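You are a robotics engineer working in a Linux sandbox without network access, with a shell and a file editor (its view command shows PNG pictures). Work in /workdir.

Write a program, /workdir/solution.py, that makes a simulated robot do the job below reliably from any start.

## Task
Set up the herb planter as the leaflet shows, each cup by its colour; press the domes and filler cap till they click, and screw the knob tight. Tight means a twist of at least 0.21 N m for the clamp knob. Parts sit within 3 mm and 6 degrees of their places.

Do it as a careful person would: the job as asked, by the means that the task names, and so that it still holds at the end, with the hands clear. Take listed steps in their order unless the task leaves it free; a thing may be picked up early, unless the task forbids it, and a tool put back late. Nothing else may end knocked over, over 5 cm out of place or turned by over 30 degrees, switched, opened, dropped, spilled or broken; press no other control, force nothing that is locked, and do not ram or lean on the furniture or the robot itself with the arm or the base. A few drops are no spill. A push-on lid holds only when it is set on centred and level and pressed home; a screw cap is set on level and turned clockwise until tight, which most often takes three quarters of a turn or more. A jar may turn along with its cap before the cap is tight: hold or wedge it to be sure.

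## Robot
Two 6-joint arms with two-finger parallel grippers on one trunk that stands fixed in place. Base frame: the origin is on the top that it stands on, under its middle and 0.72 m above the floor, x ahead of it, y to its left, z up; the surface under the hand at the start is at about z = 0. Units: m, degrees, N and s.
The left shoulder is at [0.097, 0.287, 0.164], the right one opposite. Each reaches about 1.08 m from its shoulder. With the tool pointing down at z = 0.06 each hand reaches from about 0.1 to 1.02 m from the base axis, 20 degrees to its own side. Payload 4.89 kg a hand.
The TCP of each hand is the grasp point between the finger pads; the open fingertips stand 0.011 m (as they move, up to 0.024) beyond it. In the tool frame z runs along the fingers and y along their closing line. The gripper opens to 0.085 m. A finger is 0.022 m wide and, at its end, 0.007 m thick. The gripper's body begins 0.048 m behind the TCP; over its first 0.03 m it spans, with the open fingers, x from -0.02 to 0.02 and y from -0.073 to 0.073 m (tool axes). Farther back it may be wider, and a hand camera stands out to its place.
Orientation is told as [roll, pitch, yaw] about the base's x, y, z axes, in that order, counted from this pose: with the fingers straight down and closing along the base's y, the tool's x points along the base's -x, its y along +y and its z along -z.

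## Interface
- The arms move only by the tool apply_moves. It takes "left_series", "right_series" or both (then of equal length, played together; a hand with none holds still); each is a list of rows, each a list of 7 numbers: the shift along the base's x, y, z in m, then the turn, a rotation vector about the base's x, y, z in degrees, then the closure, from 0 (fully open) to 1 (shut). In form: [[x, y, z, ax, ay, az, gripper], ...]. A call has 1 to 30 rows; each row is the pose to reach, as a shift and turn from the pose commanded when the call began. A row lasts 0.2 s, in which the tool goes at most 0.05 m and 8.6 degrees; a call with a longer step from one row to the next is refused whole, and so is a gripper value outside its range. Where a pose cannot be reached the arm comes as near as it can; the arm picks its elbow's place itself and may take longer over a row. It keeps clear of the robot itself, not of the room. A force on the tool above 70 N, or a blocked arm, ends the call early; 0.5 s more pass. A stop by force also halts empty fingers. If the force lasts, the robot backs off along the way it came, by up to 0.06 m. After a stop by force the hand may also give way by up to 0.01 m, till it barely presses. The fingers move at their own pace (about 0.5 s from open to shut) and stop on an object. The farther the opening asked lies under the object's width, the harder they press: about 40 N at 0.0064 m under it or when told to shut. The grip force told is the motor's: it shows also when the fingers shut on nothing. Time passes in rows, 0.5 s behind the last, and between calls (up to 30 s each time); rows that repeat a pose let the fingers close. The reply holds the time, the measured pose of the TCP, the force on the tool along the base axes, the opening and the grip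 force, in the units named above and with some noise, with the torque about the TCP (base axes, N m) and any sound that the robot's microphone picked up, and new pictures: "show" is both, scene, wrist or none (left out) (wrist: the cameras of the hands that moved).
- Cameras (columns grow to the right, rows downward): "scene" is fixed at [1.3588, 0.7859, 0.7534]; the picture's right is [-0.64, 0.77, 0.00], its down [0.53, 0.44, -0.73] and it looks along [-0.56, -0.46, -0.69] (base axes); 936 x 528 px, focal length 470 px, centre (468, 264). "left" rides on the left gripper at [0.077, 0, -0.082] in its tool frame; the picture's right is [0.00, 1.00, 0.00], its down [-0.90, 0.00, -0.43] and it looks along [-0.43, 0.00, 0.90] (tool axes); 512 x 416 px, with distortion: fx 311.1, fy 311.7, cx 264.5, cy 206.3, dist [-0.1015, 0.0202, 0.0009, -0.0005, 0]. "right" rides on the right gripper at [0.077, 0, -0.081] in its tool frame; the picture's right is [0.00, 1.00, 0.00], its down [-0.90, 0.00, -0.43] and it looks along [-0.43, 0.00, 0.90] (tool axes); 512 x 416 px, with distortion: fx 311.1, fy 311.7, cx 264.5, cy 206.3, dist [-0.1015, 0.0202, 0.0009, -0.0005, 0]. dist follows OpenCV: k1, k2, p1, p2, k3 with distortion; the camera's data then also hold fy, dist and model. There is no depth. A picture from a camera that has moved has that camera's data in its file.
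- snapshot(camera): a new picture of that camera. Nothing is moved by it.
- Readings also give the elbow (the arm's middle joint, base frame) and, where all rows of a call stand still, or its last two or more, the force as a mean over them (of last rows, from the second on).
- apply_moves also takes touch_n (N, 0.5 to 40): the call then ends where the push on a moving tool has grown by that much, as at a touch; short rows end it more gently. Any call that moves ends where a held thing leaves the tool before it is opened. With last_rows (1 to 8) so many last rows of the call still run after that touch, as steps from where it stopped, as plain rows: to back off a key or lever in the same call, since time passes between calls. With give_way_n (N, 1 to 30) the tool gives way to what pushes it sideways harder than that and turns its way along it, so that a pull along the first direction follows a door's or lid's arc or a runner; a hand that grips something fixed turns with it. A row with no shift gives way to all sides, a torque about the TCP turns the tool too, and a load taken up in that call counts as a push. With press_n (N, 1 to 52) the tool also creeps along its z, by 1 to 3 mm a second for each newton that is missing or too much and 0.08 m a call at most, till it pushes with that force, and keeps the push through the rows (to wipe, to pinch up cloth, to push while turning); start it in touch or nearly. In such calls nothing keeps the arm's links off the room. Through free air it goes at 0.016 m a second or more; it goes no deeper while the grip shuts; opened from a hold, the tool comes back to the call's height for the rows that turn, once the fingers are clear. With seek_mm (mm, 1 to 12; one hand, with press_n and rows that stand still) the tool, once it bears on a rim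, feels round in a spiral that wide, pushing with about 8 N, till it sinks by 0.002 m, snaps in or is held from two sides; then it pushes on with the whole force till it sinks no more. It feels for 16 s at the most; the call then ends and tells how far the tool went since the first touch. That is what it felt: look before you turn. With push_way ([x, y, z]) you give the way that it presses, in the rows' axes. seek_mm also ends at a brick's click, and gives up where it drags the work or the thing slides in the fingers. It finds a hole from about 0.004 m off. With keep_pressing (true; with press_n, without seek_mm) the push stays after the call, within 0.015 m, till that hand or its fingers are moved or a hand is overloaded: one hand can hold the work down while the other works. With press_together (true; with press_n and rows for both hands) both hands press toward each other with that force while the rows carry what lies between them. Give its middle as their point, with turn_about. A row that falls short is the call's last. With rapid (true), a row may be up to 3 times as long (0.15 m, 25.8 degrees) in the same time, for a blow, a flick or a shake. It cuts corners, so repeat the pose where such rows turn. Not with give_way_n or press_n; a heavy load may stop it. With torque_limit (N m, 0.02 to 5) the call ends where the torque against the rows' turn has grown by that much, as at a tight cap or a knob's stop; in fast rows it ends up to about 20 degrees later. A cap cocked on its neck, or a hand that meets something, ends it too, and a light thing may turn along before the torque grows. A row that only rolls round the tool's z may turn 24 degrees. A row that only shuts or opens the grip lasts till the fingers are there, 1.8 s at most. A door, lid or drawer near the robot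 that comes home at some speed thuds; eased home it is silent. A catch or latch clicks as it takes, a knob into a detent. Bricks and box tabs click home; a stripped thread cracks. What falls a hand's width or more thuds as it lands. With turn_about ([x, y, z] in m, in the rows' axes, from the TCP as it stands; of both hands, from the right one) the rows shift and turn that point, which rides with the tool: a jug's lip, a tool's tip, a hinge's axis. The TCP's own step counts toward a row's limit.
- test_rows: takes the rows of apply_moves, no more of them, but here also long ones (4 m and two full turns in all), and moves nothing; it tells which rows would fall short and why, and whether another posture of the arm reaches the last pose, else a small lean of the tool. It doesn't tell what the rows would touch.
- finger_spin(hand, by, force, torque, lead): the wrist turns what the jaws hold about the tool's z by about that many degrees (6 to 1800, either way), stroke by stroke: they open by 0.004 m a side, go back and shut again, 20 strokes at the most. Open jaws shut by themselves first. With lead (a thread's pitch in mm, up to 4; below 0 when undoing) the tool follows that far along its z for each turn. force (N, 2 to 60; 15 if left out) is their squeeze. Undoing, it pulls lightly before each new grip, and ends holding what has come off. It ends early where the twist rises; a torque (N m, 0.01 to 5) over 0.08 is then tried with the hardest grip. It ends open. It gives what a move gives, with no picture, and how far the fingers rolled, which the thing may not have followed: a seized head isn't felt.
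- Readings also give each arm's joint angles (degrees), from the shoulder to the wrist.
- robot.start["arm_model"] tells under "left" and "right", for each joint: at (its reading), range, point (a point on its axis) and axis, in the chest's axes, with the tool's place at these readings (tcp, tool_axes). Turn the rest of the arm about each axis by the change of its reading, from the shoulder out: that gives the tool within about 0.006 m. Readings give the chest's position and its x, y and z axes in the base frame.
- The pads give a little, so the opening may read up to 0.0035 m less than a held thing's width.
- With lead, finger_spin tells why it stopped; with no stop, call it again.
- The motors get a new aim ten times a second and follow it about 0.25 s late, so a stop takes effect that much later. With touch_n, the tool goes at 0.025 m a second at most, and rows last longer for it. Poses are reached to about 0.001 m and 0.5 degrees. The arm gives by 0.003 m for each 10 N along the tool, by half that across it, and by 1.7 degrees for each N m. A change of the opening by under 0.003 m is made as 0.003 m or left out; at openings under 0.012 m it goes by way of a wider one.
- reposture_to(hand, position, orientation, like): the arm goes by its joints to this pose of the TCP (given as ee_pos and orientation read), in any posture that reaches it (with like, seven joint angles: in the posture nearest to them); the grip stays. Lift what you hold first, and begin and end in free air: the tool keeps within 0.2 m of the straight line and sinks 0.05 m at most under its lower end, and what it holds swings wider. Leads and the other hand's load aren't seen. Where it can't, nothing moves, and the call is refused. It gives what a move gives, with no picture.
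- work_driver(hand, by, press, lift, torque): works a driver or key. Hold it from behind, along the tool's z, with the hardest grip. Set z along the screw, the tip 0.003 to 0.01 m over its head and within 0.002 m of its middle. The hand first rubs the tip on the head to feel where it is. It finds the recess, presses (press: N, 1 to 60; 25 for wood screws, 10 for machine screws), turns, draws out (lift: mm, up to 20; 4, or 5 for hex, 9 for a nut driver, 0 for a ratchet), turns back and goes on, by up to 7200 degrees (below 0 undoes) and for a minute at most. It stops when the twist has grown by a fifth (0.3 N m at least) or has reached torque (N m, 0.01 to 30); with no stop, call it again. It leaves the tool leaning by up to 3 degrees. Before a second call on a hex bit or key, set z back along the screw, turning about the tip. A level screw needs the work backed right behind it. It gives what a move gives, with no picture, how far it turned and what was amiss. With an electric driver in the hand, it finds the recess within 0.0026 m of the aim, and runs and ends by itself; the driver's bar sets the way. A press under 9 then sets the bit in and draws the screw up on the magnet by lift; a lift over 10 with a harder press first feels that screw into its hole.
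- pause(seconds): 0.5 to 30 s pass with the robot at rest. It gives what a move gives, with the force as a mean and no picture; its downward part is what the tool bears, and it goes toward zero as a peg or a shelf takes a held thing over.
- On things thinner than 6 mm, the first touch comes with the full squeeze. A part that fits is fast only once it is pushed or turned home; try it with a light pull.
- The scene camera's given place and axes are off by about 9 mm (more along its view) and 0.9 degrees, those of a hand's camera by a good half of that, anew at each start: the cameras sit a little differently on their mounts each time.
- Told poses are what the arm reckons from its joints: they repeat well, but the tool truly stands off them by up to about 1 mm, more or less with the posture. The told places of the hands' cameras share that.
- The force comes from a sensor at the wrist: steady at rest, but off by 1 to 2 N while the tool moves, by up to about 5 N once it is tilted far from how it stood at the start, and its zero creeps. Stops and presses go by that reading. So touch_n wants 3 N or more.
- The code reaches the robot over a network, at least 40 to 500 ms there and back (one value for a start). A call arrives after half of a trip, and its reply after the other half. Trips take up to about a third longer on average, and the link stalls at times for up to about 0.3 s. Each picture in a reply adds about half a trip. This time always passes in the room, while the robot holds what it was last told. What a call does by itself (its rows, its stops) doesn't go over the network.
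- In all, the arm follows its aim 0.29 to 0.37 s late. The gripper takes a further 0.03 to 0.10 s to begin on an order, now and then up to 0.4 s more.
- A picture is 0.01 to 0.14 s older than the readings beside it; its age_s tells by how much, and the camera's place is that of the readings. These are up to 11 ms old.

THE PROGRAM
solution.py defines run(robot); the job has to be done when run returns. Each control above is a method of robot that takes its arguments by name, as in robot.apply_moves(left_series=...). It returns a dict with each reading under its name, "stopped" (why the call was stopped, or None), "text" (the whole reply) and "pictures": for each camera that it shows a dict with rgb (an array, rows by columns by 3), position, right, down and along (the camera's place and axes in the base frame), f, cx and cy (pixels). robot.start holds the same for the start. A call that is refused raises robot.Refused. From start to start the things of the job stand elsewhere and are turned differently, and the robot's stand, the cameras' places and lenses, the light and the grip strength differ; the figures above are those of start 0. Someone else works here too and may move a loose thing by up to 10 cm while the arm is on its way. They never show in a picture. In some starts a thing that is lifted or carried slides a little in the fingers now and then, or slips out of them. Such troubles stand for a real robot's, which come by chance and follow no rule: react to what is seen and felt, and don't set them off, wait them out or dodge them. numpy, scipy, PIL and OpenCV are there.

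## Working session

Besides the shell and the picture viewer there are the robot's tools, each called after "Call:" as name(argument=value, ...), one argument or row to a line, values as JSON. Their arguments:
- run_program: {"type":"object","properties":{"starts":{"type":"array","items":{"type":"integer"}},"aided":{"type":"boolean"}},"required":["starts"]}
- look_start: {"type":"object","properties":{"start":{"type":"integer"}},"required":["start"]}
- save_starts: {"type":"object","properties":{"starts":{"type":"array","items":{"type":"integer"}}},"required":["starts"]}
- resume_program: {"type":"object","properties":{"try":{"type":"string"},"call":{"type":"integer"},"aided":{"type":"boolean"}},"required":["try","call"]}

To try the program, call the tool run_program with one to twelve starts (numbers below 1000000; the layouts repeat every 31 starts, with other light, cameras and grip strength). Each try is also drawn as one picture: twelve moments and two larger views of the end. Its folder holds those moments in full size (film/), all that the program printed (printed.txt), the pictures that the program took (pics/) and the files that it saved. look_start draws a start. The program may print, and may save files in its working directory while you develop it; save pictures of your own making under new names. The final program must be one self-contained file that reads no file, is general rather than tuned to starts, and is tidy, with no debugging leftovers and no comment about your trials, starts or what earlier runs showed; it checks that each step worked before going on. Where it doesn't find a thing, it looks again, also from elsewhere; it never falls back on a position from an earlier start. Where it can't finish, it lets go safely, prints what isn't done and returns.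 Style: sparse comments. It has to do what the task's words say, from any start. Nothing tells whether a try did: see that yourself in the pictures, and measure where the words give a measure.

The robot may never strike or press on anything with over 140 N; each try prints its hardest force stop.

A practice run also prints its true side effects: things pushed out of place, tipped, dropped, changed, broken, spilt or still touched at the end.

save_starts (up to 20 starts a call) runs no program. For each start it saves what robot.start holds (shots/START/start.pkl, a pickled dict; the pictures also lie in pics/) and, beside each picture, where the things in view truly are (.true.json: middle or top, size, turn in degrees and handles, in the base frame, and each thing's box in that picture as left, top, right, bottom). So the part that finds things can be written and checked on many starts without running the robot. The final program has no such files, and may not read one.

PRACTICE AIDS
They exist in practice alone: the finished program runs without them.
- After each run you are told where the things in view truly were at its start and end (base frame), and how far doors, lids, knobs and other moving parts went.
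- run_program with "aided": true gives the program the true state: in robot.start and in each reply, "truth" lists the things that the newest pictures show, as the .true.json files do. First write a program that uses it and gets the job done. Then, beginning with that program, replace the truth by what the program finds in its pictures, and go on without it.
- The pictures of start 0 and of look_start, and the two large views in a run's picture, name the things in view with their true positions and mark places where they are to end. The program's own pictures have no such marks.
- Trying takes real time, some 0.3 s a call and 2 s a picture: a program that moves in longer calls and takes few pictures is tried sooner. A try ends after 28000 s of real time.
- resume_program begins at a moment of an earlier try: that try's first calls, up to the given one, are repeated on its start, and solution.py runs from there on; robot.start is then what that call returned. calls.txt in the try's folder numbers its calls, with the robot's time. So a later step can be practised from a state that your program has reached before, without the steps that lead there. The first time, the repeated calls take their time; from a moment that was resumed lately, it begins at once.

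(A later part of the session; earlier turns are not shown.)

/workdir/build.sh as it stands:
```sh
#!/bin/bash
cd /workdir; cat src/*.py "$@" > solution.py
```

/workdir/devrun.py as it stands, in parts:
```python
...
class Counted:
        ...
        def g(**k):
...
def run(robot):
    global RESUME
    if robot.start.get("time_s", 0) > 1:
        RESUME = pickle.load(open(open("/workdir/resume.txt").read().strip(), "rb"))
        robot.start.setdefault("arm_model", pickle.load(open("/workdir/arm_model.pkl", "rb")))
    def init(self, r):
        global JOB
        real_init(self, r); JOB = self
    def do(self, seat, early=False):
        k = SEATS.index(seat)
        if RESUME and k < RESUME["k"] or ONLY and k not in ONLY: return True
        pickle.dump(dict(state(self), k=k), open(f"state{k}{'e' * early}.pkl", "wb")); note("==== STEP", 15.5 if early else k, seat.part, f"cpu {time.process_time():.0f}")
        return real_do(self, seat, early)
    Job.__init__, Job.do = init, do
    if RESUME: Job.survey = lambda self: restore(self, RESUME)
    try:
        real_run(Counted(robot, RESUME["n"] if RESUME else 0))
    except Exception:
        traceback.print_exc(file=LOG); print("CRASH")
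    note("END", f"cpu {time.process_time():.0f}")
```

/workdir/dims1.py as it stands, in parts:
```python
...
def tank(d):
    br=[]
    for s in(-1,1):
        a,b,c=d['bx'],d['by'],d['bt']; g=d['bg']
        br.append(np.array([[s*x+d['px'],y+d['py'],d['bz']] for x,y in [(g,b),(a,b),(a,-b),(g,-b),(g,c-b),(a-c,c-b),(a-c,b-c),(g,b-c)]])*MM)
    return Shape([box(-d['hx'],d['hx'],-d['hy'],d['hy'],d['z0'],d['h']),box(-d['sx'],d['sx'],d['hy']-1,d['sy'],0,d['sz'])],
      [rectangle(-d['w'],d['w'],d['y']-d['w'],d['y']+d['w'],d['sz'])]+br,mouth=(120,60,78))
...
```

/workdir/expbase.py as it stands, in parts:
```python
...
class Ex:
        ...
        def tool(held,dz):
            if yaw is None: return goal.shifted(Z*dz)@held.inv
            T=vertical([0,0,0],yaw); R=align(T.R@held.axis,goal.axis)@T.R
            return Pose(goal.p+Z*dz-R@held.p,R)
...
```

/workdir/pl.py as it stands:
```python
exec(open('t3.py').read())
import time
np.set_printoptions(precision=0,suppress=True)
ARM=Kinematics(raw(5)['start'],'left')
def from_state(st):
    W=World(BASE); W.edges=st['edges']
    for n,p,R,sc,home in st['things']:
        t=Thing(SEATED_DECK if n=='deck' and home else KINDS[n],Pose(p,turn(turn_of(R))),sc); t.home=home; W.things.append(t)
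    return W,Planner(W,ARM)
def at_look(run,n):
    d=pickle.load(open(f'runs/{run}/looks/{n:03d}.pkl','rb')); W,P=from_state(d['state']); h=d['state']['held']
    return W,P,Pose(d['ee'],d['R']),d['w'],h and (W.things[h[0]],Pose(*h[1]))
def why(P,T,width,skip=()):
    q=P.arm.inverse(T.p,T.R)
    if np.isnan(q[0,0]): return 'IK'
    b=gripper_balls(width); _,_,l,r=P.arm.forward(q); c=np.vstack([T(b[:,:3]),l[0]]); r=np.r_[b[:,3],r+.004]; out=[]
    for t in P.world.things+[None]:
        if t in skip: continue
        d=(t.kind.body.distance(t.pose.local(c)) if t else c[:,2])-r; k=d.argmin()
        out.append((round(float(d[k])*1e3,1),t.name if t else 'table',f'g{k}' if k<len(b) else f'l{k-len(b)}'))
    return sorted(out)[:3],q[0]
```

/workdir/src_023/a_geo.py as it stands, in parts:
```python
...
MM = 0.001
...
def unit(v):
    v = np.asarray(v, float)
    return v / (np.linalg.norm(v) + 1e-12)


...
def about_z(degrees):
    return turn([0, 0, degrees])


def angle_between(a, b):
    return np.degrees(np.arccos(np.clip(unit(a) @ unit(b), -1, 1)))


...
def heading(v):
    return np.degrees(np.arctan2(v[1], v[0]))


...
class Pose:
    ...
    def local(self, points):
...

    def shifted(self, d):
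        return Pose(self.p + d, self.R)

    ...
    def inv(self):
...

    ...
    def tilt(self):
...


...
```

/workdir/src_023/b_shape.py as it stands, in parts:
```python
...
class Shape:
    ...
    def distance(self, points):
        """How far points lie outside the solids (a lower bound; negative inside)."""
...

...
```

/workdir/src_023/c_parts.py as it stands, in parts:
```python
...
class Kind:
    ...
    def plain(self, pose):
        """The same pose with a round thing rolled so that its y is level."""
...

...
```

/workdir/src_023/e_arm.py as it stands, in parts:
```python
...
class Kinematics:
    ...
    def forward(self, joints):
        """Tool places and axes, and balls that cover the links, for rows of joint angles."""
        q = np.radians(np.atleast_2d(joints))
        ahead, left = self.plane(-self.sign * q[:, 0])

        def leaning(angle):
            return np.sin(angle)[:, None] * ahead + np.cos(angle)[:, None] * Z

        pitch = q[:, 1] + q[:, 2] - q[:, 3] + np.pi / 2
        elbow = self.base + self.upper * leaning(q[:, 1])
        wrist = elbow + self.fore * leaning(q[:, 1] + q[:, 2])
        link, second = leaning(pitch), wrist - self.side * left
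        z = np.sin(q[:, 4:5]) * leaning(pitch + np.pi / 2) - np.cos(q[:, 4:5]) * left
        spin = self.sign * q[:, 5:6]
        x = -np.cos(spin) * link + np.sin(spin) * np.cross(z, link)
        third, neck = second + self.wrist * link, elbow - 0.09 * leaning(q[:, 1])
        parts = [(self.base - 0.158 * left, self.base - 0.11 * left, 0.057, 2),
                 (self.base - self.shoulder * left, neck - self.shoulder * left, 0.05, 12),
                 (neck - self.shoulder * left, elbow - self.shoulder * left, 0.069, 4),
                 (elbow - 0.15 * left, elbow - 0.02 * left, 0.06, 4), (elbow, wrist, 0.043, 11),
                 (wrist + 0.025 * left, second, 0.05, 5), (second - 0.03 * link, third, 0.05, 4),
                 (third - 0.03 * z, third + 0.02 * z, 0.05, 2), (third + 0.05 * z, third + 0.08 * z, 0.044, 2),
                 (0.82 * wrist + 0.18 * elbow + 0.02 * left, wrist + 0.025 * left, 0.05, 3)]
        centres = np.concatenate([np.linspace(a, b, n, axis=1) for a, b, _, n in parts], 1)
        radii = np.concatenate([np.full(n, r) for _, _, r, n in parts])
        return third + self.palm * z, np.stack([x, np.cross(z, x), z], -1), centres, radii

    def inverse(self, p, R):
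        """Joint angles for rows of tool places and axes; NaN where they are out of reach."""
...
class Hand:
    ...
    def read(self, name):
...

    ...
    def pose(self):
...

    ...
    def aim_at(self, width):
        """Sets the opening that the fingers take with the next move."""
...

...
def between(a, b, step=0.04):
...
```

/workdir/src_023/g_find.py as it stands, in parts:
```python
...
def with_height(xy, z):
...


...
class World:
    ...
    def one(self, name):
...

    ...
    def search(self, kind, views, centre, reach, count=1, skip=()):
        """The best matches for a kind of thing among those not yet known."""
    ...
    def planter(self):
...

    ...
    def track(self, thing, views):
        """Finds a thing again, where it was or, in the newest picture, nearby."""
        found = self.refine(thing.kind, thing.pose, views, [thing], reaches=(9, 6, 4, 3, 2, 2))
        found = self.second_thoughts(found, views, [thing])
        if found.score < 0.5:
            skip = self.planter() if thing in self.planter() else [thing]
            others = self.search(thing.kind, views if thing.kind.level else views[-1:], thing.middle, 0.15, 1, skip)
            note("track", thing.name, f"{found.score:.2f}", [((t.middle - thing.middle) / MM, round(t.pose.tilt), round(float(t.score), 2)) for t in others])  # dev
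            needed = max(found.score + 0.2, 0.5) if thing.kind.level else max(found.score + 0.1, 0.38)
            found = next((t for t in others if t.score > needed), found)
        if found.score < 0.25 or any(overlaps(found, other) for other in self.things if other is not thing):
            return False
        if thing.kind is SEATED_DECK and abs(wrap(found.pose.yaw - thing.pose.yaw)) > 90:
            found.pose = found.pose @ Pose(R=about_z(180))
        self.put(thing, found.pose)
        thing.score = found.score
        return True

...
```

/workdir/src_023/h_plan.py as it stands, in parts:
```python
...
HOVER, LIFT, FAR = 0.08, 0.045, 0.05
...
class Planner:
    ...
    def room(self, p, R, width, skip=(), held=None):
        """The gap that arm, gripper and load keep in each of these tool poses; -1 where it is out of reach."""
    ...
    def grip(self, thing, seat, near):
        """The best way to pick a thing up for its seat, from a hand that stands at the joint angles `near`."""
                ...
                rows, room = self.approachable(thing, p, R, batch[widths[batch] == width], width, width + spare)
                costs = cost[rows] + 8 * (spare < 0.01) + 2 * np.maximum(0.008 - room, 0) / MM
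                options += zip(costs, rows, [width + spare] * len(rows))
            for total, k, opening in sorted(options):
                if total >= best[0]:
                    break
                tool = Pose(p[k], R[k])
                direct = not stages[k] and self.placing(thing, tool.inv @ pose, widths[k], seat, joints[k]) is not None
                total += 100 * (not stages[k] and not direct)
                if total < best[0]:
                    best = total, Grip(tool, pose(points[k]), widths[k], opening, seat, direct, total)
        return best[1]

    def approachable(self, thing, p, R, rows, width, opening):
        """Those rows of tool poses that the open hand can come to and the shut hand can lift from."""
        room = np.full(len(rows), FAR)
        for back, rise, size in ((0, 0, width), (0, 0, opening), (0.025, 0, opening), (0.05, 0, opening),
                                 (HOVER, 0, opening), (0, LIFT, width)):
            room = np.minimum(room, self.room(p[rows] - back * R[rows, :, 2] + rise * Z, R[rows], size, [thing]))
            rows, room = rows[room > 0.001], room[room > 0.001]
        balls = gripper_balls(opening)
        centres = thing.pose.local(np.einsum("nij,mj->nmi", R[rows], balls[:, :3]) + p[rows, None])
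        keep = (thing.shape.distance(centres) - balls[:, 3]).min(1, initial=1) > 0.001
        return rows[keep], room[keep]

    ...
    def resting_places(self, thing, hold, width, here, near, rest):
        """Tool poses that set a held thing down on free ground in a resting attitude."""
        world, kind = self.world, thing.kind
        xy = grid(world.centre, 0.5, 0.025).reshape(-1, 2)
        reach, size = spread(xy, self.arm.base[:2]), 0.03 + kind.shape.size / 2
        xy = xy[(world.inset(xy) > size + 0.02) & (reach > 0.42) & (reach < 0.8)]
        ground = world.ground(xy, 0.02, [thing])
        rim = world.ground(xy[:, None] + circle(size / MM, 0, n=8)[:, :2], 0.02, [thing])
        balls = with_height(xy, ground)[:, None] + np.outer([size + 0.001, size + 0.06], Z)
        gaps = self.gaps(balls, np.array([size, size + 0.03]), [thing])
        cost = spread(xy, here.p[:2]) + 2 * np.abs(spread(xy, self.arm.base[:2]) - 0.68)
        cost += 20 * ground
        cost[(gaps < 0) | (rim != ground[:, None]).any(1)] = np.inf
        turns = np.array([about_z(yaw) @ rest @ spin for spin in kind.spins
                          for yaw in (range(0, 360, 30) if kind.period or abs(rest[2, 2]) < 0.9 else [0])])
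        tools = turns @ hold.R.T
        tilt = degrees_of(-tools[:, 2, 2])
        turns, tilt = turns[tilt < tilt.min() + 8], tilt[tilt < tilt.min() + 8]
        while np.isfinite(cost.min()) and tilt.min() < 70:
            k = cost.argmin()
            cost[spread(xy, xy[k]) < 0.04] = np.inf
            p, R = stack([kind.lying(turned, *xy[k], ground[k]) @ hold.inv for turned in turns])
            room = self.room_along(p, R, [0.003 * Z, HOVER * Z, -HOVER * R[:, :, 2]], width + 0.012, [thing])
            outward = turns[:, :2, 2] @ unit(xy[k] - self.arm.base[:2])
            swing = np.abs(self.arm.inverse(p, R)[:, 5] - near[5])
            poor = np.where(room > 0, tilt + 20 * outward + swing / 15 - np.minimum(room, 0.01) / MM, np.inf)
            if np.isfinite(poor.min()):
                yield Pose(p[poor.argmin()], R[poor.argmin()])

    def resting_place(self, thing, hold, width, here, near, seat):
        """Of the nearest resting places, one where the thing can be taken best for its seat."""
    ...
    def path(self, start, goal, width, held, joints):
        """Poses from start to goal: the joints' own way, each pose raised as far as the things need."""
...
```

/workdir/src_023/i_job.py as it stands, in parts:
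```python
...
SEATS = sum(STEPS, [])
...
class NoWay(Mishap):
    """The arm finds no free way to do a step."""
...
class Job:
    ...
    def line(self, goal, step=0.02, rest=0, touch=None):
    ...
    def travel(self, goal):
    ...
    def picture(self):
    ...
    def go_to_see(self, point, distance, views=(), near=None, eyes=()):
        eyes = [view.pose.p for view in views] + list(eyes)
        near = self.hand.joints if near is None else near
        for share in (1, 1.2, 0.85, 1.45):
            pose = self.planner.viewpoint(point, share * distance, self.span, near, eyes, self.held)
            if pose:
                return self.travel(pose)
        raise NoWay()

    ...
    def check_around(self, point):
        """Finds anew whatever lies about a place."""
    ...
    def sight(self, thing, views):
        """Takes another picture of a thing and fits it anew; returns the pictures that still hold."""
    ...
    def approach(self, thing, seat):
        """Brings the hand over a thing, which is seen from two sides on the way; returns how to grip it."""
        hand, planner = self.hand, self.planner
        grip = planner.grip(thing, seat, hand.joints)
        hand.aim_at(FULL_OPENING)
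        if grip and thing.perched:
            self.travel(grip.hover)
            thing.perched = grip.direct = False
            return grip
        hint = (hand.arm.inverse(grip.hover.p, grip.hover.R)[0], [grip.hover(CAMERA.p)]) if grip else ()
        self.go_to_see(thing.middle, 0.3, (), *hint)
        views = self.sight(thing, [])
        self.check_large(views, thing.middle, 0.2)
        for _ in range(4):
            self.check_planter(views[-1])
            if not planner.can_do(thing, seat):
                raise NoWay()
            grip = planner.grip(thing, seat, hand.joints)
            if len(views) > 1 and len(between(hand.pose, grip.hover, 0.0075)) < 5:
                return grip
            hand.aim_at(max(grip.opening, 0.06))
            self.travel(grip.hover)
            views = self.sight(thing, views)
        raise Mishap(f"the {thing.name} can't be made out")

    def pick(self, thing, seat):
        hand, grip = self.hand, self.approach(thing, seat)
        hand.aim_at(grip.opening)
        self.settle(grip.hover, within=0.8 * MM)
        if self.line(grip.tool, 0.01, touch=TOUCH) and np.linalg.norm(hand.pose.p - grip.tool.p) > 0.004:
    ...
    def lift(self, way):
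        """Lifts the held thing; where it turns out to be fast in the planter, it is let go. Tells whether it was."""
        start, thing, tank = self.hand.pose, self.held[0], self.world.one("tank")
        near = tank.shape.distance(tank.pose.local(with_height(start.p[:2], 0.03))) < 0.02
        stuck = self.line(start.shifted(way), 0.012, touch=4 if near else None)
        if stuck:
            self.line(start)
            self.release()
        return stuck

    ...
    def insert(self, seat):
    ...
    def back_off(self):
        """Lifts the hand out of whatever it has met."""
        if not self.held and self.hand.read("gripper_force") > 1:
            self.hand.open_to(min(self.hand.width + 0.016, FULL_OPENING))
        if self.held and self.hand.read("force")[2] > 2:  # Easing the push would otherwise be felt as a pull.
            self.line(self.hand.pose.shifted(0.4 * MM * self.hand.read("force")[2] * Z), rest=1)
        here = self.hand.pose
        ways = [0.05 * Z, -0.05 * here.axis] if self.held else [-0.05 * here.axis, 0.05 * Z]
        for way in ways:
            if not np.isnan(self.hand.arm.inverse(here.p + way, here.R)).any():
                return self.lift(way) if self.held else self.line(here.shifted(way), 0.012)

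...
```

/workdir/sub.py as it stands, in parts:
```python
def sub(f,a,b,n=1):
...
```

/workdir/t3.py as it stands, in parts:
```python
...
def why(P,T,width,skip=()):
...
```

```bash
cd /workdir && cat > v/e1.py <<'E'
import sys; sys.path.insert(0,'/workdir')
from sub import *
sub('e',"""                 (0.82 * wrist + 0.18 * elbow + 0.02 * left, wrist + 0.025 * left, 0.05, 3)]""",
"""                 (0.82 * wrist + 0.18 * elbow + 0.02 * left, wrist + 0.025 * left, 0.05, 3), (wrist, wrist, 0.066, 1)]""")
sub('g','''        if found.score < 0.5:
            skip = self.planter() if thing in self.planter() else [thing]
            others = self.search(thing.kind, views if thing.kind.level else views[-1:], thing.middle, 0.15, 1, skip)
''','''        skip = self.planter() if thing in self.planter() else [thing]
        for count in sorted({len(views) if thing.kind.level else 1, len(views)}):
            if found.score >= 0.5:
                break
            others = self.search(thing.kind, views[-count:], thing.middle, 0.15, 1, skip)
''')
sub('g','"""Finds a thing again, where it was or, in the newest picture, nearby."""','"""Finds a thing again, where it was or nearby; it may have been moved just before the newest picture."""')
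sub('h','''                total += 100 * (not stages[k] and not direct)
''','''                total += 100 * (not stages[k] and not direct) + 80 * self.roofed(tool, opening, thing)
''')
sub('h','''    def approachable(self''','''    def roofed(self, tool, opening, thing):
        """Whether something overhangs the arm where it hovers over a grip."""
        rooms = self.room(tool(-HOVER * Z) + np.outer([0.04, 0.08, 0.12], Z), [tool.R] * 3, opening, [thing])
        return bool(((rooms > -1) & (rooms < -0.002)).any())

    def approachable(self''')
sub('i','''            if pose:
                return self.travel(pose)
        raise NoWay()''','''            with contextlib.suppress(NoWay):
                if pose:
                    return self.travel(pose)
        raise NoWay()''')
sub('i','''            if len(views) > 1 and len(between(hand.pose, grip.hover, 0.0075)) < 5:
                return grip
            hand.aim_at(max(grip.opening, 0.06))
            self.travel(grip.hover)
            views = self.sight(thing, views)
        raise''','''            if len(views) > 1 and len(between(hand.pose, grip.hover, 0.0075)) < 5:
                if thing.score > 0.42 or thing.failures > 1:
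                    return grip
                break
            hand.aim_at(max(grip.opening, 0.06))
            thing.missed.append(grip.tool.R)  # It stays a miss unless the hand gets there.
            self.travel(grip.hover)
            thing.missed.pop()
            views = self.sight(thing, views)
        self.check_around(thing.middle)
        raise''')
sub('i','''        near = tank.shape.distance(tank.pose.local(with_height(start.p[:2], 0.03))) < 0.02
''','''        near = tank.shape.distance(tank.pose.local(with_height(start.p[:2], 0.03))) < 0.02
        push = self.hand.read("force")[2]
        if near and push > 2:  # Easing the push would otherwise be felt as a pull.
            self.line(start.shifted(0.4 * MM * push * Z), rest=1)
''')
sub('i','''        if self.held and self.hand.read("force")[2] > 2:  # Easing the push would otherwise be felt as a pull.
            self.line(self.hand.pose.shifted(0.4 * MM * self.hand.read("force")[2] * Z), rest=1)
''','')
E
python v/e1.py && ./build.sh devrun.py && cat dev.py | head -20; cat t3.py | head; cat > v/a1.py <<'E'
exec(open('pl.py').read())
W,P,T,w,held=at_look('023_start264',378)
q=P.arm.inverse(T.p,T.R)[0]
s=W.one('stick'); g=P.grip(s,SEATS[14],q)
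print(g.tool.p*1e3,g.hover.p*1e3,angle_between(g.tool.axis,-Z),g.opening,g.cost,g.direct)
for ww in (g.opening,.06): print(why(P,g.hover,ww), P.path(T,g.hover,ww,None,q) is not None)
E
python v/a1.py; grep -c Slip runs/02*_start*/log.txt runs/019*/log.txt | grep -v ":0"; cat tplan.py tchain.py
```

```text
import glob,pickle,json,sys,os
for f in sorted(glob.glob('/workdir/src/*.py')): exec(compile(open(f).read(),f,'exec'))
def note(*a): print(*a)
from mont import mont,load
np.set_printoptions(precision=4,suppress=True,linewidth=160)
def rough_mask(v):
    m=np.ones(v.clear.shape,np.uint8)
    cv2.fillPoly(m,[np.array([[0,416],[0,385],[50,362],[100,295],[135,272],[150,310],[85,416]]),np.array([[512,416],[512,385],[460,345],[405,275],[375,275],[365,310],[430,416]])],0)
    m[:2]=0;m[-2:]=0;m[:,:2]=0;m[:,-2:]=0
    v.clear=m; return v
def V(f,mount=None): return rough_mask(View(pickle.load(open(f,'rb')),mount))
def draw(v,items,zoom=3,crop=True,pad=12,size=None):
    im=v.rgb[...,::-1].astype(np.uint8); uvs=[]
    for shape,pose in items:
        i,o=shape.visible(pose.local(v.pose.p)); uvs.append((v.project(pose(shape.points[i])),o))
    al=np.vstack([u for u,o in uvs]) if uvs else None
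    if crop:
        lo=np.clip(al.min(0)-pad,0,np.array(im.shape[1::-1])-20).astype(int); hi=np.clip(al.max(0)+pad,lo+20,im.shape[1::-1]).astype(int)
    else: lo=np.zeros(2,int); hi=np.array(im.shape[1::-1])
    if size: zoom=size/max(hi-lo)
exec(open('dev.py').read())
BASE=np.array([.06,.42,.164])
def world(s,skip=()):
    W=World(BASE); th,W.edges=pickle.load(open(f'v/world{s}.pkl','rb')); W.things=[Thing(KINDS[n],Pose(p,R),sc) for n,p,R,sc in th if n not in skip]; return W
def tiles(W,vs,t,n=3,size=200):
    out=[]
    for v in W.best_views(vs,t.kind,t.pose,[t])[:n]: out.append(draw(v,[(t.shape,t.pose)],size=size,pad=25))
    return out+[np.zeros((size,size,3),np.uint8)]*(n-len(out))
def why(P,T,width,skip=()):
    q=P.arm.inverse(T.p,T.R)
[554. 839.  27.] [500. 816.  82.] 46.79035230971649 0.0254 151.26509890346068 True
([(7.0, 'leaflet', 'l38'), (55.9, 'table', 'g59'), (59.5, 'stick', 'g57')], array([-68.,  25., 133., 195.,  60., -23.])) False
([(7.0, 'leaflet', 'l38'), (56.9, 'table', 'g59'), (63.7, 'stick', 'g56')], array([-68.,  25., 133., 195.,  60., -23.])) False
runs/021_start212/log.txt:1
runs/021_start231/log.txt:1
runs/019_start201/log.txt:1
runs/019_start203/log.txt:2
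runs/019_start206/log.txt:4
exec(open('t3.py').read())
import time
def setup(s):
    W=world(s); arm=Kinematics(raw(s)['start'],'left'); return W,arm,Planner(W,arm)
if __name__=='__main__':
 for s in map(int,sys.argv[1:]):
    W,arm,P=setup(s); near=np.array([0,20,80,90,90,0.]); out=[]; t0=time.time(); L=W.one('leaflet'); L0=L.pose
    for seat in SEATS:
        c=[t for t in W.all(seat.part) if not t.home]
        c.sort(key=lambda t:(not P.can_do(t,seat),spread(t.middle,arm.base))); t=c[0]
        if not P.can_do(t,seat):
            res=[]
            for name,d in (('back',Y),('bl',unit(Y-X)),('br',unit(Y+X)),('l',-X),('r',X)):
                for k in (2,4,6,8,10,13,16,20):
                    L.pose=L0@Pose(d*k/100)
                    if P.can_do(t,seat): res.append(f'{name}{k}'); break
            L.pose=L0; out.append(f'{seat.part}(r{spread(t.middle,arm.base):.2f}):'+','.join(res))
        h=W.one(seat.host).pose; t.pose=Pose(h(seat.place.p),about_z(h.yaw)); t.home=True
    print(s,f'{time.time()-t0:.0f}s base gap{LEAFLET.distance(L0.local([.06,.42,0.002]))*100:.0f}',L0.local([.06,.42,0])[:2].round(2),*out,flush=True)
# tchain.py SEED N : a part is dropped at random; can the planner bring it home?
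exec(open('pl.py').read())
def note(*a): pass
files=sorted(f for f in glob.glob('runs/019*/state*.pkl')+glob.glob('runs/021*/state*.pkl') if 'e.pkl' not in f)
def case(seed):
    rng=np.random.default_rng(seed); f=files[rng.integers(len(files))]; st=pickle.load(open(f,'rb')); W,P=from_state(st); seat=SEATS[st['k']]
    t=[t for t in W.loose() if t.name==seat.part][0]; a,b=t.middle,P.goal(seat).p
    for _ in range(300):
        xy=(a+(b-a)*rng.uniform(0,1))[:2]+rng.normal(0,.04,2); rest=t.kind.rests[rng.integers(len(t.kind.rests))]
        g=float(W.ground(xy,skip=[t])); pose=t.kind.lying(about_z(rng.uniform(0,360))@rest,*xy,g); pts=pose(t.shape.points)
        if W.inset(xy)>0 and P.gaps(pts[None]+.0015*Z,0.,[t])[0]>0: break
    t.pose=pose
    return f,W,P,seat,t,g
if __name__=='__main__':
  for seed in range(int(sys.argv[1]),int(sys.argv[1])+int(sys.argv[2])):
    f,W,P,seat,t,g=case(seed); out=[f'{seed} {f[14:17]} {t.name} tilt {t.pose.tilt:.0f} g {g/MM:.0f} r {spread(t.middle[:2],ARM.base[:2]):.2f} tank {W.one("tank").shape.distance(W.one("tank").pose.local(t.middle))/MM:.0f}:']; q=np.zeros(6); t0=time.time(); res='LOOP'
    for k in range(7):
        if not P.can_do(t,seat):
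            o=P.obstacle(t,seat); res='obstacle '+o.name if o else 'NOWAY'; break
        gr=P.grip(t,seat,q); q=ARM.inverse(gr.tool.p,gr.tool.R)[0]
        if gr.direct: res='ok'; break
        hold=gr.tool.inv@t.kind.plain(t.pose); tool=P.resting_place(t,hold,gr.width,gr.tool,q,seat)
        if tool is None: res='NOREST'; break
        t.pose=tool@hold; q=ARM.inverse(tool.p,tool.R)[0]; out.append(f'{angle_between(gr.tool.axis,-Z):.0f}>{t.pose.tilt:.0f}')
    print(res,len(out)-1,*out,f'{time.time()-t0:.0f}s',flush=True)
```

```bash
cd /workdir && sed -i 's/+ 80 \* self.roofed/+ 250 * self.roofed/' src/h_plan.py && cat > v/a1.py <<'E'
exec(open('pl.py').read())
W,P,T,w,held=at_look('023_start264',366)
q=P.arm.inverse(T.p,T.R)[0]; t=W.one('stick'); seat=SEATS[14]
print(t.middle*1e3,heading(t.pose.axis))
for k in range(4):
    gr=P.grip(t,seat,q); q=ARM.inverse(gr.tool.p,gr.tool.R)[0]; print('grip',gr.direct,round(gr.cost),angle_between(gr.tool.axis,-Z),angle_between(gr.tool.axis,-t.pose.axis))
    if gr.direct: break
    hold=gr.tool.inv@t.kind.plain(t.pose)
    if k==0:
        for tool in itertools.islice(P.resting_places(t,hold,gr.width,gr.tool,q,t.kind.rests[0]),20): print('  ',(tool@hold).p*1e3,round(heading((tool@hold).axis)))
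    tool=P.resting_place(t,hold,gr.width,gr.tool,q,seat)
    t.pose=tool@hold; q=ARM.inverse(tool.p,tool.R)[0]; print(t.middle*1e3,heading(t.pose.axis))
E
python v/a1.py; cat src/c_parts.py | sed -n 55,114p
```

```text
[667. 564.   7.] 146.8837668478759
grip False 219 25.730294438754818 104.99999999995767
   [718. 655.   4.] 180
   [718. 705.   4.] 180
   [689. 772.   4.] -150
   [668. 655.   4.] 180
   [664. 722.   4.] -150
   [639. 822.   4.] -150
   [627. 784.   4.] -120
   [768. 705.   4.] 180
   [614. 872.   4.] -150
   [739. 772.   4.] -150
   [689. 822.   4.] -150
   [589. 822.   4.] -150
   [739. 238.   4.] 150
   [664. 872.   4.] -150
   [564. 897.   4.] -150
   [818. 355.   4.] 180
   [739. 822.   4.] -150
   [789. 772.   4.] -150
   [818. 555.  12.] 180
   [814. 288.   4.] 150
resting [166, 169, 172, 183, 186, 181, 192, 179, 190, 185, 188, 207, 128, 197, 106]
[535. 880.   7.] -149.99999999999997
grip True 64 32.23257173101262 52.500000000076


def at(x, y, z):
    return Pose(np.array([x, y, z]) * MM)


class Kind:
    """A sort of thing.

    rests: the tilts it can lie in, the usual one first; period: its symmetry in degrees (0: round);
    grips: (point, width, bite, closing line or None for any across its axis), in mm;
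    floor: the height at which it stands, if it always stands level."""

    def __init__(self, name, shape, tint, rests=(0,), period=0, count=1, grips=(), doubt=0.03, floor=None):
        self.name, self.shape, self.tint, self.period, self.count = name, shape, tint, period, count
        self.grips, self.doubt, self.body = grips, doubt, TANK_WALLS if shape is TANK else shape
        self.rests = [turn(rest if np.ndim(rest) else [0, rest, 0]) for rest in rests]
        self.spins = np.array([about_z(spin) for spin in range(0, 360, period or 15)])
        self.floor, self.level, self.edge_tint = floor, floor is not None, None if tint == "metal" else tint

    def lying(self, R, x, y, ground):
        """The pose in which the thing, turned by R, rests with its middle over x, y."""
        middle = R @ self.shape.middle
        return Pose([x - middle[0], y - middle[1], ground - (self.shape.corners @ R[2]).min()], R)

    def regrips(self, rest):
        """How many grips it takes to bring the thing from a resting attitude to its seat."""
        return 1 if rest is self.rests[0] else 2 if abs(rest[2, 2]) < 0.5 else 3

    def plain(self, pose):
        """The same pose with a round thing rolled so that its y is level."""
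        return pose if self.period else Pose(pose.p, about_z(heading(pose.axis)) @ turn([0, pose.tilt, 0]))

    def nearest_rest(self, pose):
        """The number of the resting attitude that is nearest to a pose, and that attitude."""
        R = self.plain(pose).R
        ups = [(k, R @ spin @ rest[2]) for k, rest in enumerate(self.rests) for spin in self.spins]
        k, up = max(ups, key=lambda u: u[1][2])
        return k, align(up, Z) @ R


KINDS = {kind.name: kind for kind in [
    Kind("leaflet", LEAFLET, "white", period=360, floor=0), Kind("tank", TANK, "green", period=360, floor=0),
    Kind("tray", TRAY, "wood", period=360, floor=0), Kind("stand", STAND, "wood", period=360, floor=0),
    Kind("deck", DECK, "white", period=360, grips=[((0, 0, 18), 12, 10, X)]),
    Kind("lamp", LAMP, "black", period=360, grips=[((0, -47, 9.5), 24, 6, X)]),
    Kind("post", POST, "metal", (0, 90), 90, grips=[((0, 0, z), 20, 12, line) for z in (148, 90) for line in (X, Y)]),
    *[Kind(colour, CUP, colour, (0, 77.5, 180), grips=[((0, 0, 46), 44, 4, None), ((0, 0, 28), 56.4, 6, Z)])
      for colour in CUP_HOLES],
    Kind("stick", STICK, "red", (84, 0, 180), grips=[((0, 0, 58), 17.4, 6, None), ((0, 0, 30), 8, 3, None)], doubt=0),
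    Kind("cap", CAP, "teal", (0, 90, 180, 59), grips=[((0, 0, 17.5), 27.8, 6, None), ((0, 0, 12), 24, 6, Z)]),
    Kind("knob", KNOB, "lime", (0, 90, 180, 121), doubt=0.1,
         grips=[((0, 0, 11), 29.8, 5.5, None), ((0, 0, 10), 20, 6, Z)]),
    Kind("pump", PUMP, "black", (0, 90, (90, 0, 0)), 180,
         grips=[((0, 0, 24), 44, 9, X), ((0, 0, 24), 32, 9, Y), ((0, 0, 29), 58, 8, Z)]),
    Kind("pellet", PELLET, "brown", (0, 87.6, 180), count=4, doubt=0.06,
         grips=[((0, 0, 56), 25.2, 5, None), ((0, 0, 30), 23, 5, None), ((0, 0, 31), 61.8, 5, Z)]),
    Kind("dome", DOME, "glass", (0, 90, 180), count=4, grips=[((0, 0, 15), 42.8, 10, None)], doubt=0.12)]}
SHAFT = Kind("post", Shape([square(10, 0, 170)], step=6), "metal", (0, 90), 90)
SEATED_DECK = Kind("deck", DECK, "white", period=360, floor=(DECK_SEAT + 1) * MM)
```

```bash
cd /workdir && (timeout 280 python tchain.py 0 150 > v/ch_old.txt 2>&1 &) ; sleep 3; cat > v/e1.py <<'E'
import sys; sys.path.insert(0,'/workdir')
from sub import *
sub('h','''        while np.isfinite(cost.min()) and tilt.min() < 70:
''','''        sides = itertools.cycle(about_z(side)[:2, :2] for side in (0, 75, -75))
        while np.isfinite(cost.min()) and tilt.min() < 70:
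''')
sub('h','outward = turns[:, :2, 2] @ unit(xy[k] - self.arm.base[:2])','outward = turns[:, :2, 2] @ next(sides) @ unit(xy[k] - self.arm.base[:2])')
E
python v/e1.py; python v/a1.py | tail -3; timeout 280 python tchain.py 0 150 > v/ch_new.txt 2>&1; sleep 5; for f in old new; do wc -l v/ch_$f.txt; head -120 v/ch_$f.txt | awk '{print $1,$2}' | sort | uniq -c; done
```

```text
resting [166, 169, 172, 183, 87]
[635. 705.   7.] -90.00000000000001
grip True 75 32.23257173101265 52.50000000007598
91 v/ch_old.txt
      2 NOWAY 0
      6 obstacle leaflet
     41 ok 0
     17 ok 1
     24 ok 2
      1 ok 3
94 v/ch_new.txt
      3 NOWAY 0
      6 obstacle leaflet
     41 ok 0
     18 ok 1
     25 ok 2
      1 ok 3
```

```bash
cd /workdir && cat > final.sh <<'E'
#!/bin/bash
cd /workdir; cat src/*.py | grep -v '# dev$' > ${1:-solution.py}
E
chmod +x final.sh; ./final.sh v/final.py; python undefined.py v/final.py; awk 'length>120{print FILENAME":"FNR": "$0}' v/final.py; cat src/a_geo.py
```

```text
undefined set()
unused {'said', 'run'}
unused attrs set()
long [237, 924, 940, 984, 1403, 1837, 1925]
v/final.py:237:     marks: counterclockwise outlines on faces, or seen through a clear shape; holes: lower and upper rings of through holes;
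v/final.py:924:             plane = linprog([*(0.002 + kind.shape.size / 25) * offset[:2], 1], -with_height(points[:, :2] - middle[:2], 1), -rises,
v/final.py:940:         return 0.03 * np.clip(loose / MM - 1.5, 0, 8) + 0.15 * (leaning and gaps[heights > 0.005].min(initial=1) > 0.003)
v/final.py:984:         best = max((fitted(rest, [play, play, 0.4, s, s, spin], 0) for rest, s in zip(rests, sway)), key=lambda t: t.score)
v/final.py:1403:         return self.placing(thing, hold, width * MM, seat, near) is not None and self.grip(thing, seat, near) is not None
v/final.py:1837:         if not any(world.track(part, views) and world.fix_planter(views) for part in (world.anchor(), world.one("tank"))):
v/final.py:1925:         high = thing.name == "post" and self.planner.room(hand.pose.p + 2 * LIFT * Z, hand.pose.R, grip.width, [thing]) > 0
"""Assembles the herb planter: pump, deck, cups, pellets, domes, stick, cap, post, lamp, knob."""
import contextlib
import functools
import heapq
import itertools
import re

import cv2
import numpy as np
from scipy import ndimage
from scipy.optimize import linprog
from scipy.spatial import ConvexHull
from scipy.spatial.transform import Rotation

MM = 0.001
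X, Y, Z = np.eye(3)
DOWN = np.diag([-1.0, 1.0, -1.0])

# Hue and its half-width, then the ranges of saturation and log brightness, all relative to the table's grey.
TINTS = {"blue": (-133, 20, 0.14, 9, -9, 9), "purple": (-80, 28, 0.11, 9, -9, 9), "yellow": (47, 16, 0.28, 9, -9, 9),
         "orange": (16, 10, 0.32, 9, -9, 9), "red": (0, 8, 0.2, 9, -1.3, 9), "teal": (180, 22, 0.1, 9, -9, 9),
         "lime": (120, 22, 0.17, 9, -1.1, 9), "green": (115, 36, 0.05, 0.21, -9, 9),
         "brown": (19, 10, 0.11, 0.33, -9, -0.25), "wood": (33, 13, 0.11, 0.28, -0.8, 9)}


# ---------------------------------------------------------------- geometry

def unit(v):
    v = np.asarray(v, float)
    return v / (np.linalg.norm(v) + 1e-12)


def turn(vector):
    return Rotation.from_rotvec(vector, degrees=True).as_matrix()


def turn_of(matrix):
    return Rotation.from_matrix(matrix).as_rotvec(degrees=True)


def about_z(degrees):
    return turn([0, 0, degrees])


def angle_between(a, b):
    return np.degrees(np.arccos(np.clip(unit(a) @ unit(b), -1, 1)))


def align(a, b):
    """The shortest rotation that takes direction a to b."""
    axis = np.cross(a, b)
    if np.linalg.norm(axis) < 1e-9:
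        axis = np.cross(a, [0.36, 0.48, 0.8])
    return turn(unit(axis) * angle_between(a, b))


def heading(v):
    return np.degrees(np.arctan2(v[1], v[0]))


def wrap(degrees, period=360):
    return (degrees + period / 2) % period - period / 2


def spread(a, b):
    return np.linalg.norm((np.asarray(a) - b)[..., :2], axis=-1)


class Pose:
    def __init__(self, p=(0, 0, 0), R=np.eye(3)):
        self.p, self.R = np.array(p, float), np.array(R, float)

    def __matmul__(self, other):
        return Pose(self.R @ other.p + self.p, self.R @ other.R)

    def __call__(self, points):
        return np.asarray(points, float) @ self.R.T + self.p

    def local(self, points):
        return (np.asarray(points, float) - self.p) @ self.R

    def shifted(self, d):
        return Pose(self.p + d, self.R)

    def turned(self, vector, pivot):
        return Pose(pivot, turn(vector)) @ Pose(-pivot) @ self

    def nudged(self, step):
        return self @ Pose(step[:3], Rotation.from_rotvec(step[3:]).as_matrix())

    def toward(self, other, t):
        return Pose(self.p + t * (other.p - self.p), turn(t * turn_of(other.R @ self.R.T)) @ self.R)

    @property
    def inv(self):
        return Pose(-self.R.T @ self.p, self.R.T)

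    @property
    def axis(self):
        return self.R[:, 2]

    @property
    def yaw(self):
        return heading(self.R[:, 0])

    @property
    def tilt(self):
        return angle_between(self.axis, Z)


class View:
    """A picture with its camera; `mount` corrects the camera's told pose, `grey` is the table's colour."""

    def __init__(self, picture, mount=None, grey=None):
        u, _, vt = np.linalg.svd(np.array([picture["right"], picture["down"], picture["along"]], float).T)
        self.told = Pose(picture["position"], u @ vt)
        self.pose, self.grey, self.tints = self.told @ (mount or Pose()), grey, {}
        self.focal = np.array([picture["f"], picture.get("fy", picture["f"])], float)
        self.centre = np.array([picture["cx"], picture["cy"]], float)
        self.dist = np.array(picture.get("dist", np.zeros(5)), float)
        self.rgb = np.ascontiguousarray(np.asarray(picture["rgb"], np.uint8)[..., :3])
        self.smooth = cv2.GaussianBlur(self.rgb.astype(np.float32), (0, 0), 0.6)
        self.clear = np.pad(np.ones(np.array(self.rgb.shape[:2]) - 4, np.uint8), 2)

    def cover(self, mask, margin):
        self.clear[cv2.dilate(mask.astype(np.uint8), np.ones((2 * margin + 1,) * 2)) > 0] = 0

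    def tint(self, name):
        """How well each pixel has the named colour, from 0 to 255."""
        if not self.tints:
            self.tints = tints(self.smooth, self.grey)
        return self.tints[name]

    def excess(self, name, inside, outside):
        """How much more of a colour some pixels have than others, from -1 to 1."""
        def more(tint):
            return sample(self.tint(tint), inside) / 255 - sample(self.tint(tint), outside) / 255

        if name == "black":
            return np.maximum(more(name), np.clip(-3.5 * more("light"), -1, 1) * sample(self.tint(name), inside) / 255)
        return np.clip(10 * np.maximum(more("cool"), more("light")), -1, 1) if name == "glass" else more(name)

    def shows(self, points, blockers=()):
        seen = (sample(self.clear, self.project(points)) > 0) & (self.pose.local(points)[..., 2] > 0.03)
        for shape, place in blockers:
            seen &= ~shape.crossings(place.local(points), place.local(self.pose.p))[0]
        return seen

    def pixels(self, local):
        depth = np.maximum(local[..., 2], 1e-3)
        x, y = local[..., 0] / depth, local[..., 1] / depth
        k1, k2, p1, p2, k3 = self.dist
        r = np.minimum(x * x + y * y, 3.0)
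        gain = 1 + r * (k1 + r * (k2 + r * k3))
        uv = np.stack([x * gain + 2 * p1 * x * y + p2 * (r + 2 * x * x),
                       y * gain + p1 * (r + 2 * y * y) + 2 * p2 * x * y], -1)
        return np.clip(uv * self.focal + self.centre, -3000, 3000)

    def project(self, points):
        return self.pixels(self.pose.local(points))

    def rays(self, uv):
        uv = np.asarray(uv, float)
        matrix = np.diag([*self.focal, 1.0])
        matrix[:2, 2] = self.centre
        flat = cv2.undistortPointsIter(uv.reshape(-1, 1, 2), matrix, self.dist, None, None, (3, 20, 1e-7))
        flat = flat.reshape(-1, 2)
        return (np.c_[flat, np.ones(len(flat))] @ self.pose.R.T).reshape(uv.shape[:-1] + (3,))


def sample(image, uv):
    flat = np.asarray(uv, np.float32).reshape(-1, 2)
    n = len(flat)
    grid = np.zeros((n // 1024 + 1, 1024, 2), np.float32)
    grid.reshape(-1, 2)[:n] = flat
    out = cv2.remap(image, grid, None, cv2.INTER_LINEAR, borderValue=0)
    return out.reshape((-1,) + image.shape[2:])[:n].reshape(np.shape(uv)[:-1] + image.shape[2:])


def band(values, low, high, soft):
    return np.clip(np.minimum(values - low, high - values) / soft + 0.5, 0, 1)


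def tints(rgb, grey):
    r, g, b = np.moveaxis((rgb + 4) / np.float32(grey), -1, 0)
    total = r + g + b
    x, y = (r - (g + b) / 2) / total, 0.866 * (g - b) / total
    hue, strength, light = np.degrees(np.arctan2(y, x)), np.hypot(x, y), np.log(total / 3)
    maps = {name: band(np.abs(wrap(hue - middle)), -99, half, 0.6 * half) * band(strength, low, high, 0.3 * low + 0.02)
            * band(light, dim, bright, 0.25) for name, (middle, half, low, high, dim, bright) in TINTS.items()}
    maps["table"] = band(strength, -1, 0.035, 0.02) * band(light, -0.55, 0.35, 0.2)
    maps["black"] = band(strength, -1, 0.12, 0.05) * band(light, -9, -0.5, 0.3)
    maps["white"] = band(strength, -1, 0.09, 0.04) * band(light, 0.3, 9, 0.2)
    maps["metal"] = band(strength, -1, 0.14, 0.05) * band(x, 0.02, 1, 0.02) * band(light, -0.3, 9, 0.3)
    maps["glass"] = band(strength, -1, 0.09, 0.04) * band(y, -0.03, 0.032, 0.015) * np.maximum(
        band(x - 0.03 * light, -1, -0.02, 0.02) * band(light, -0.15, 9, 0.2), 0.8 * band(light, 0.25, 9, 0.25))
    maps["cool"], maps["light"] = np.clip((0.24 - x) / 0.4, 0, 1), np.clip(light / 4 + 0.6, 0, 1)
    maps["brown"] *= band(light + 0.07 * (hue - 21), -9, -0.3, 0.3)
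    return {name: np.uint8(255 * m) for name, m in maps.items()}
```

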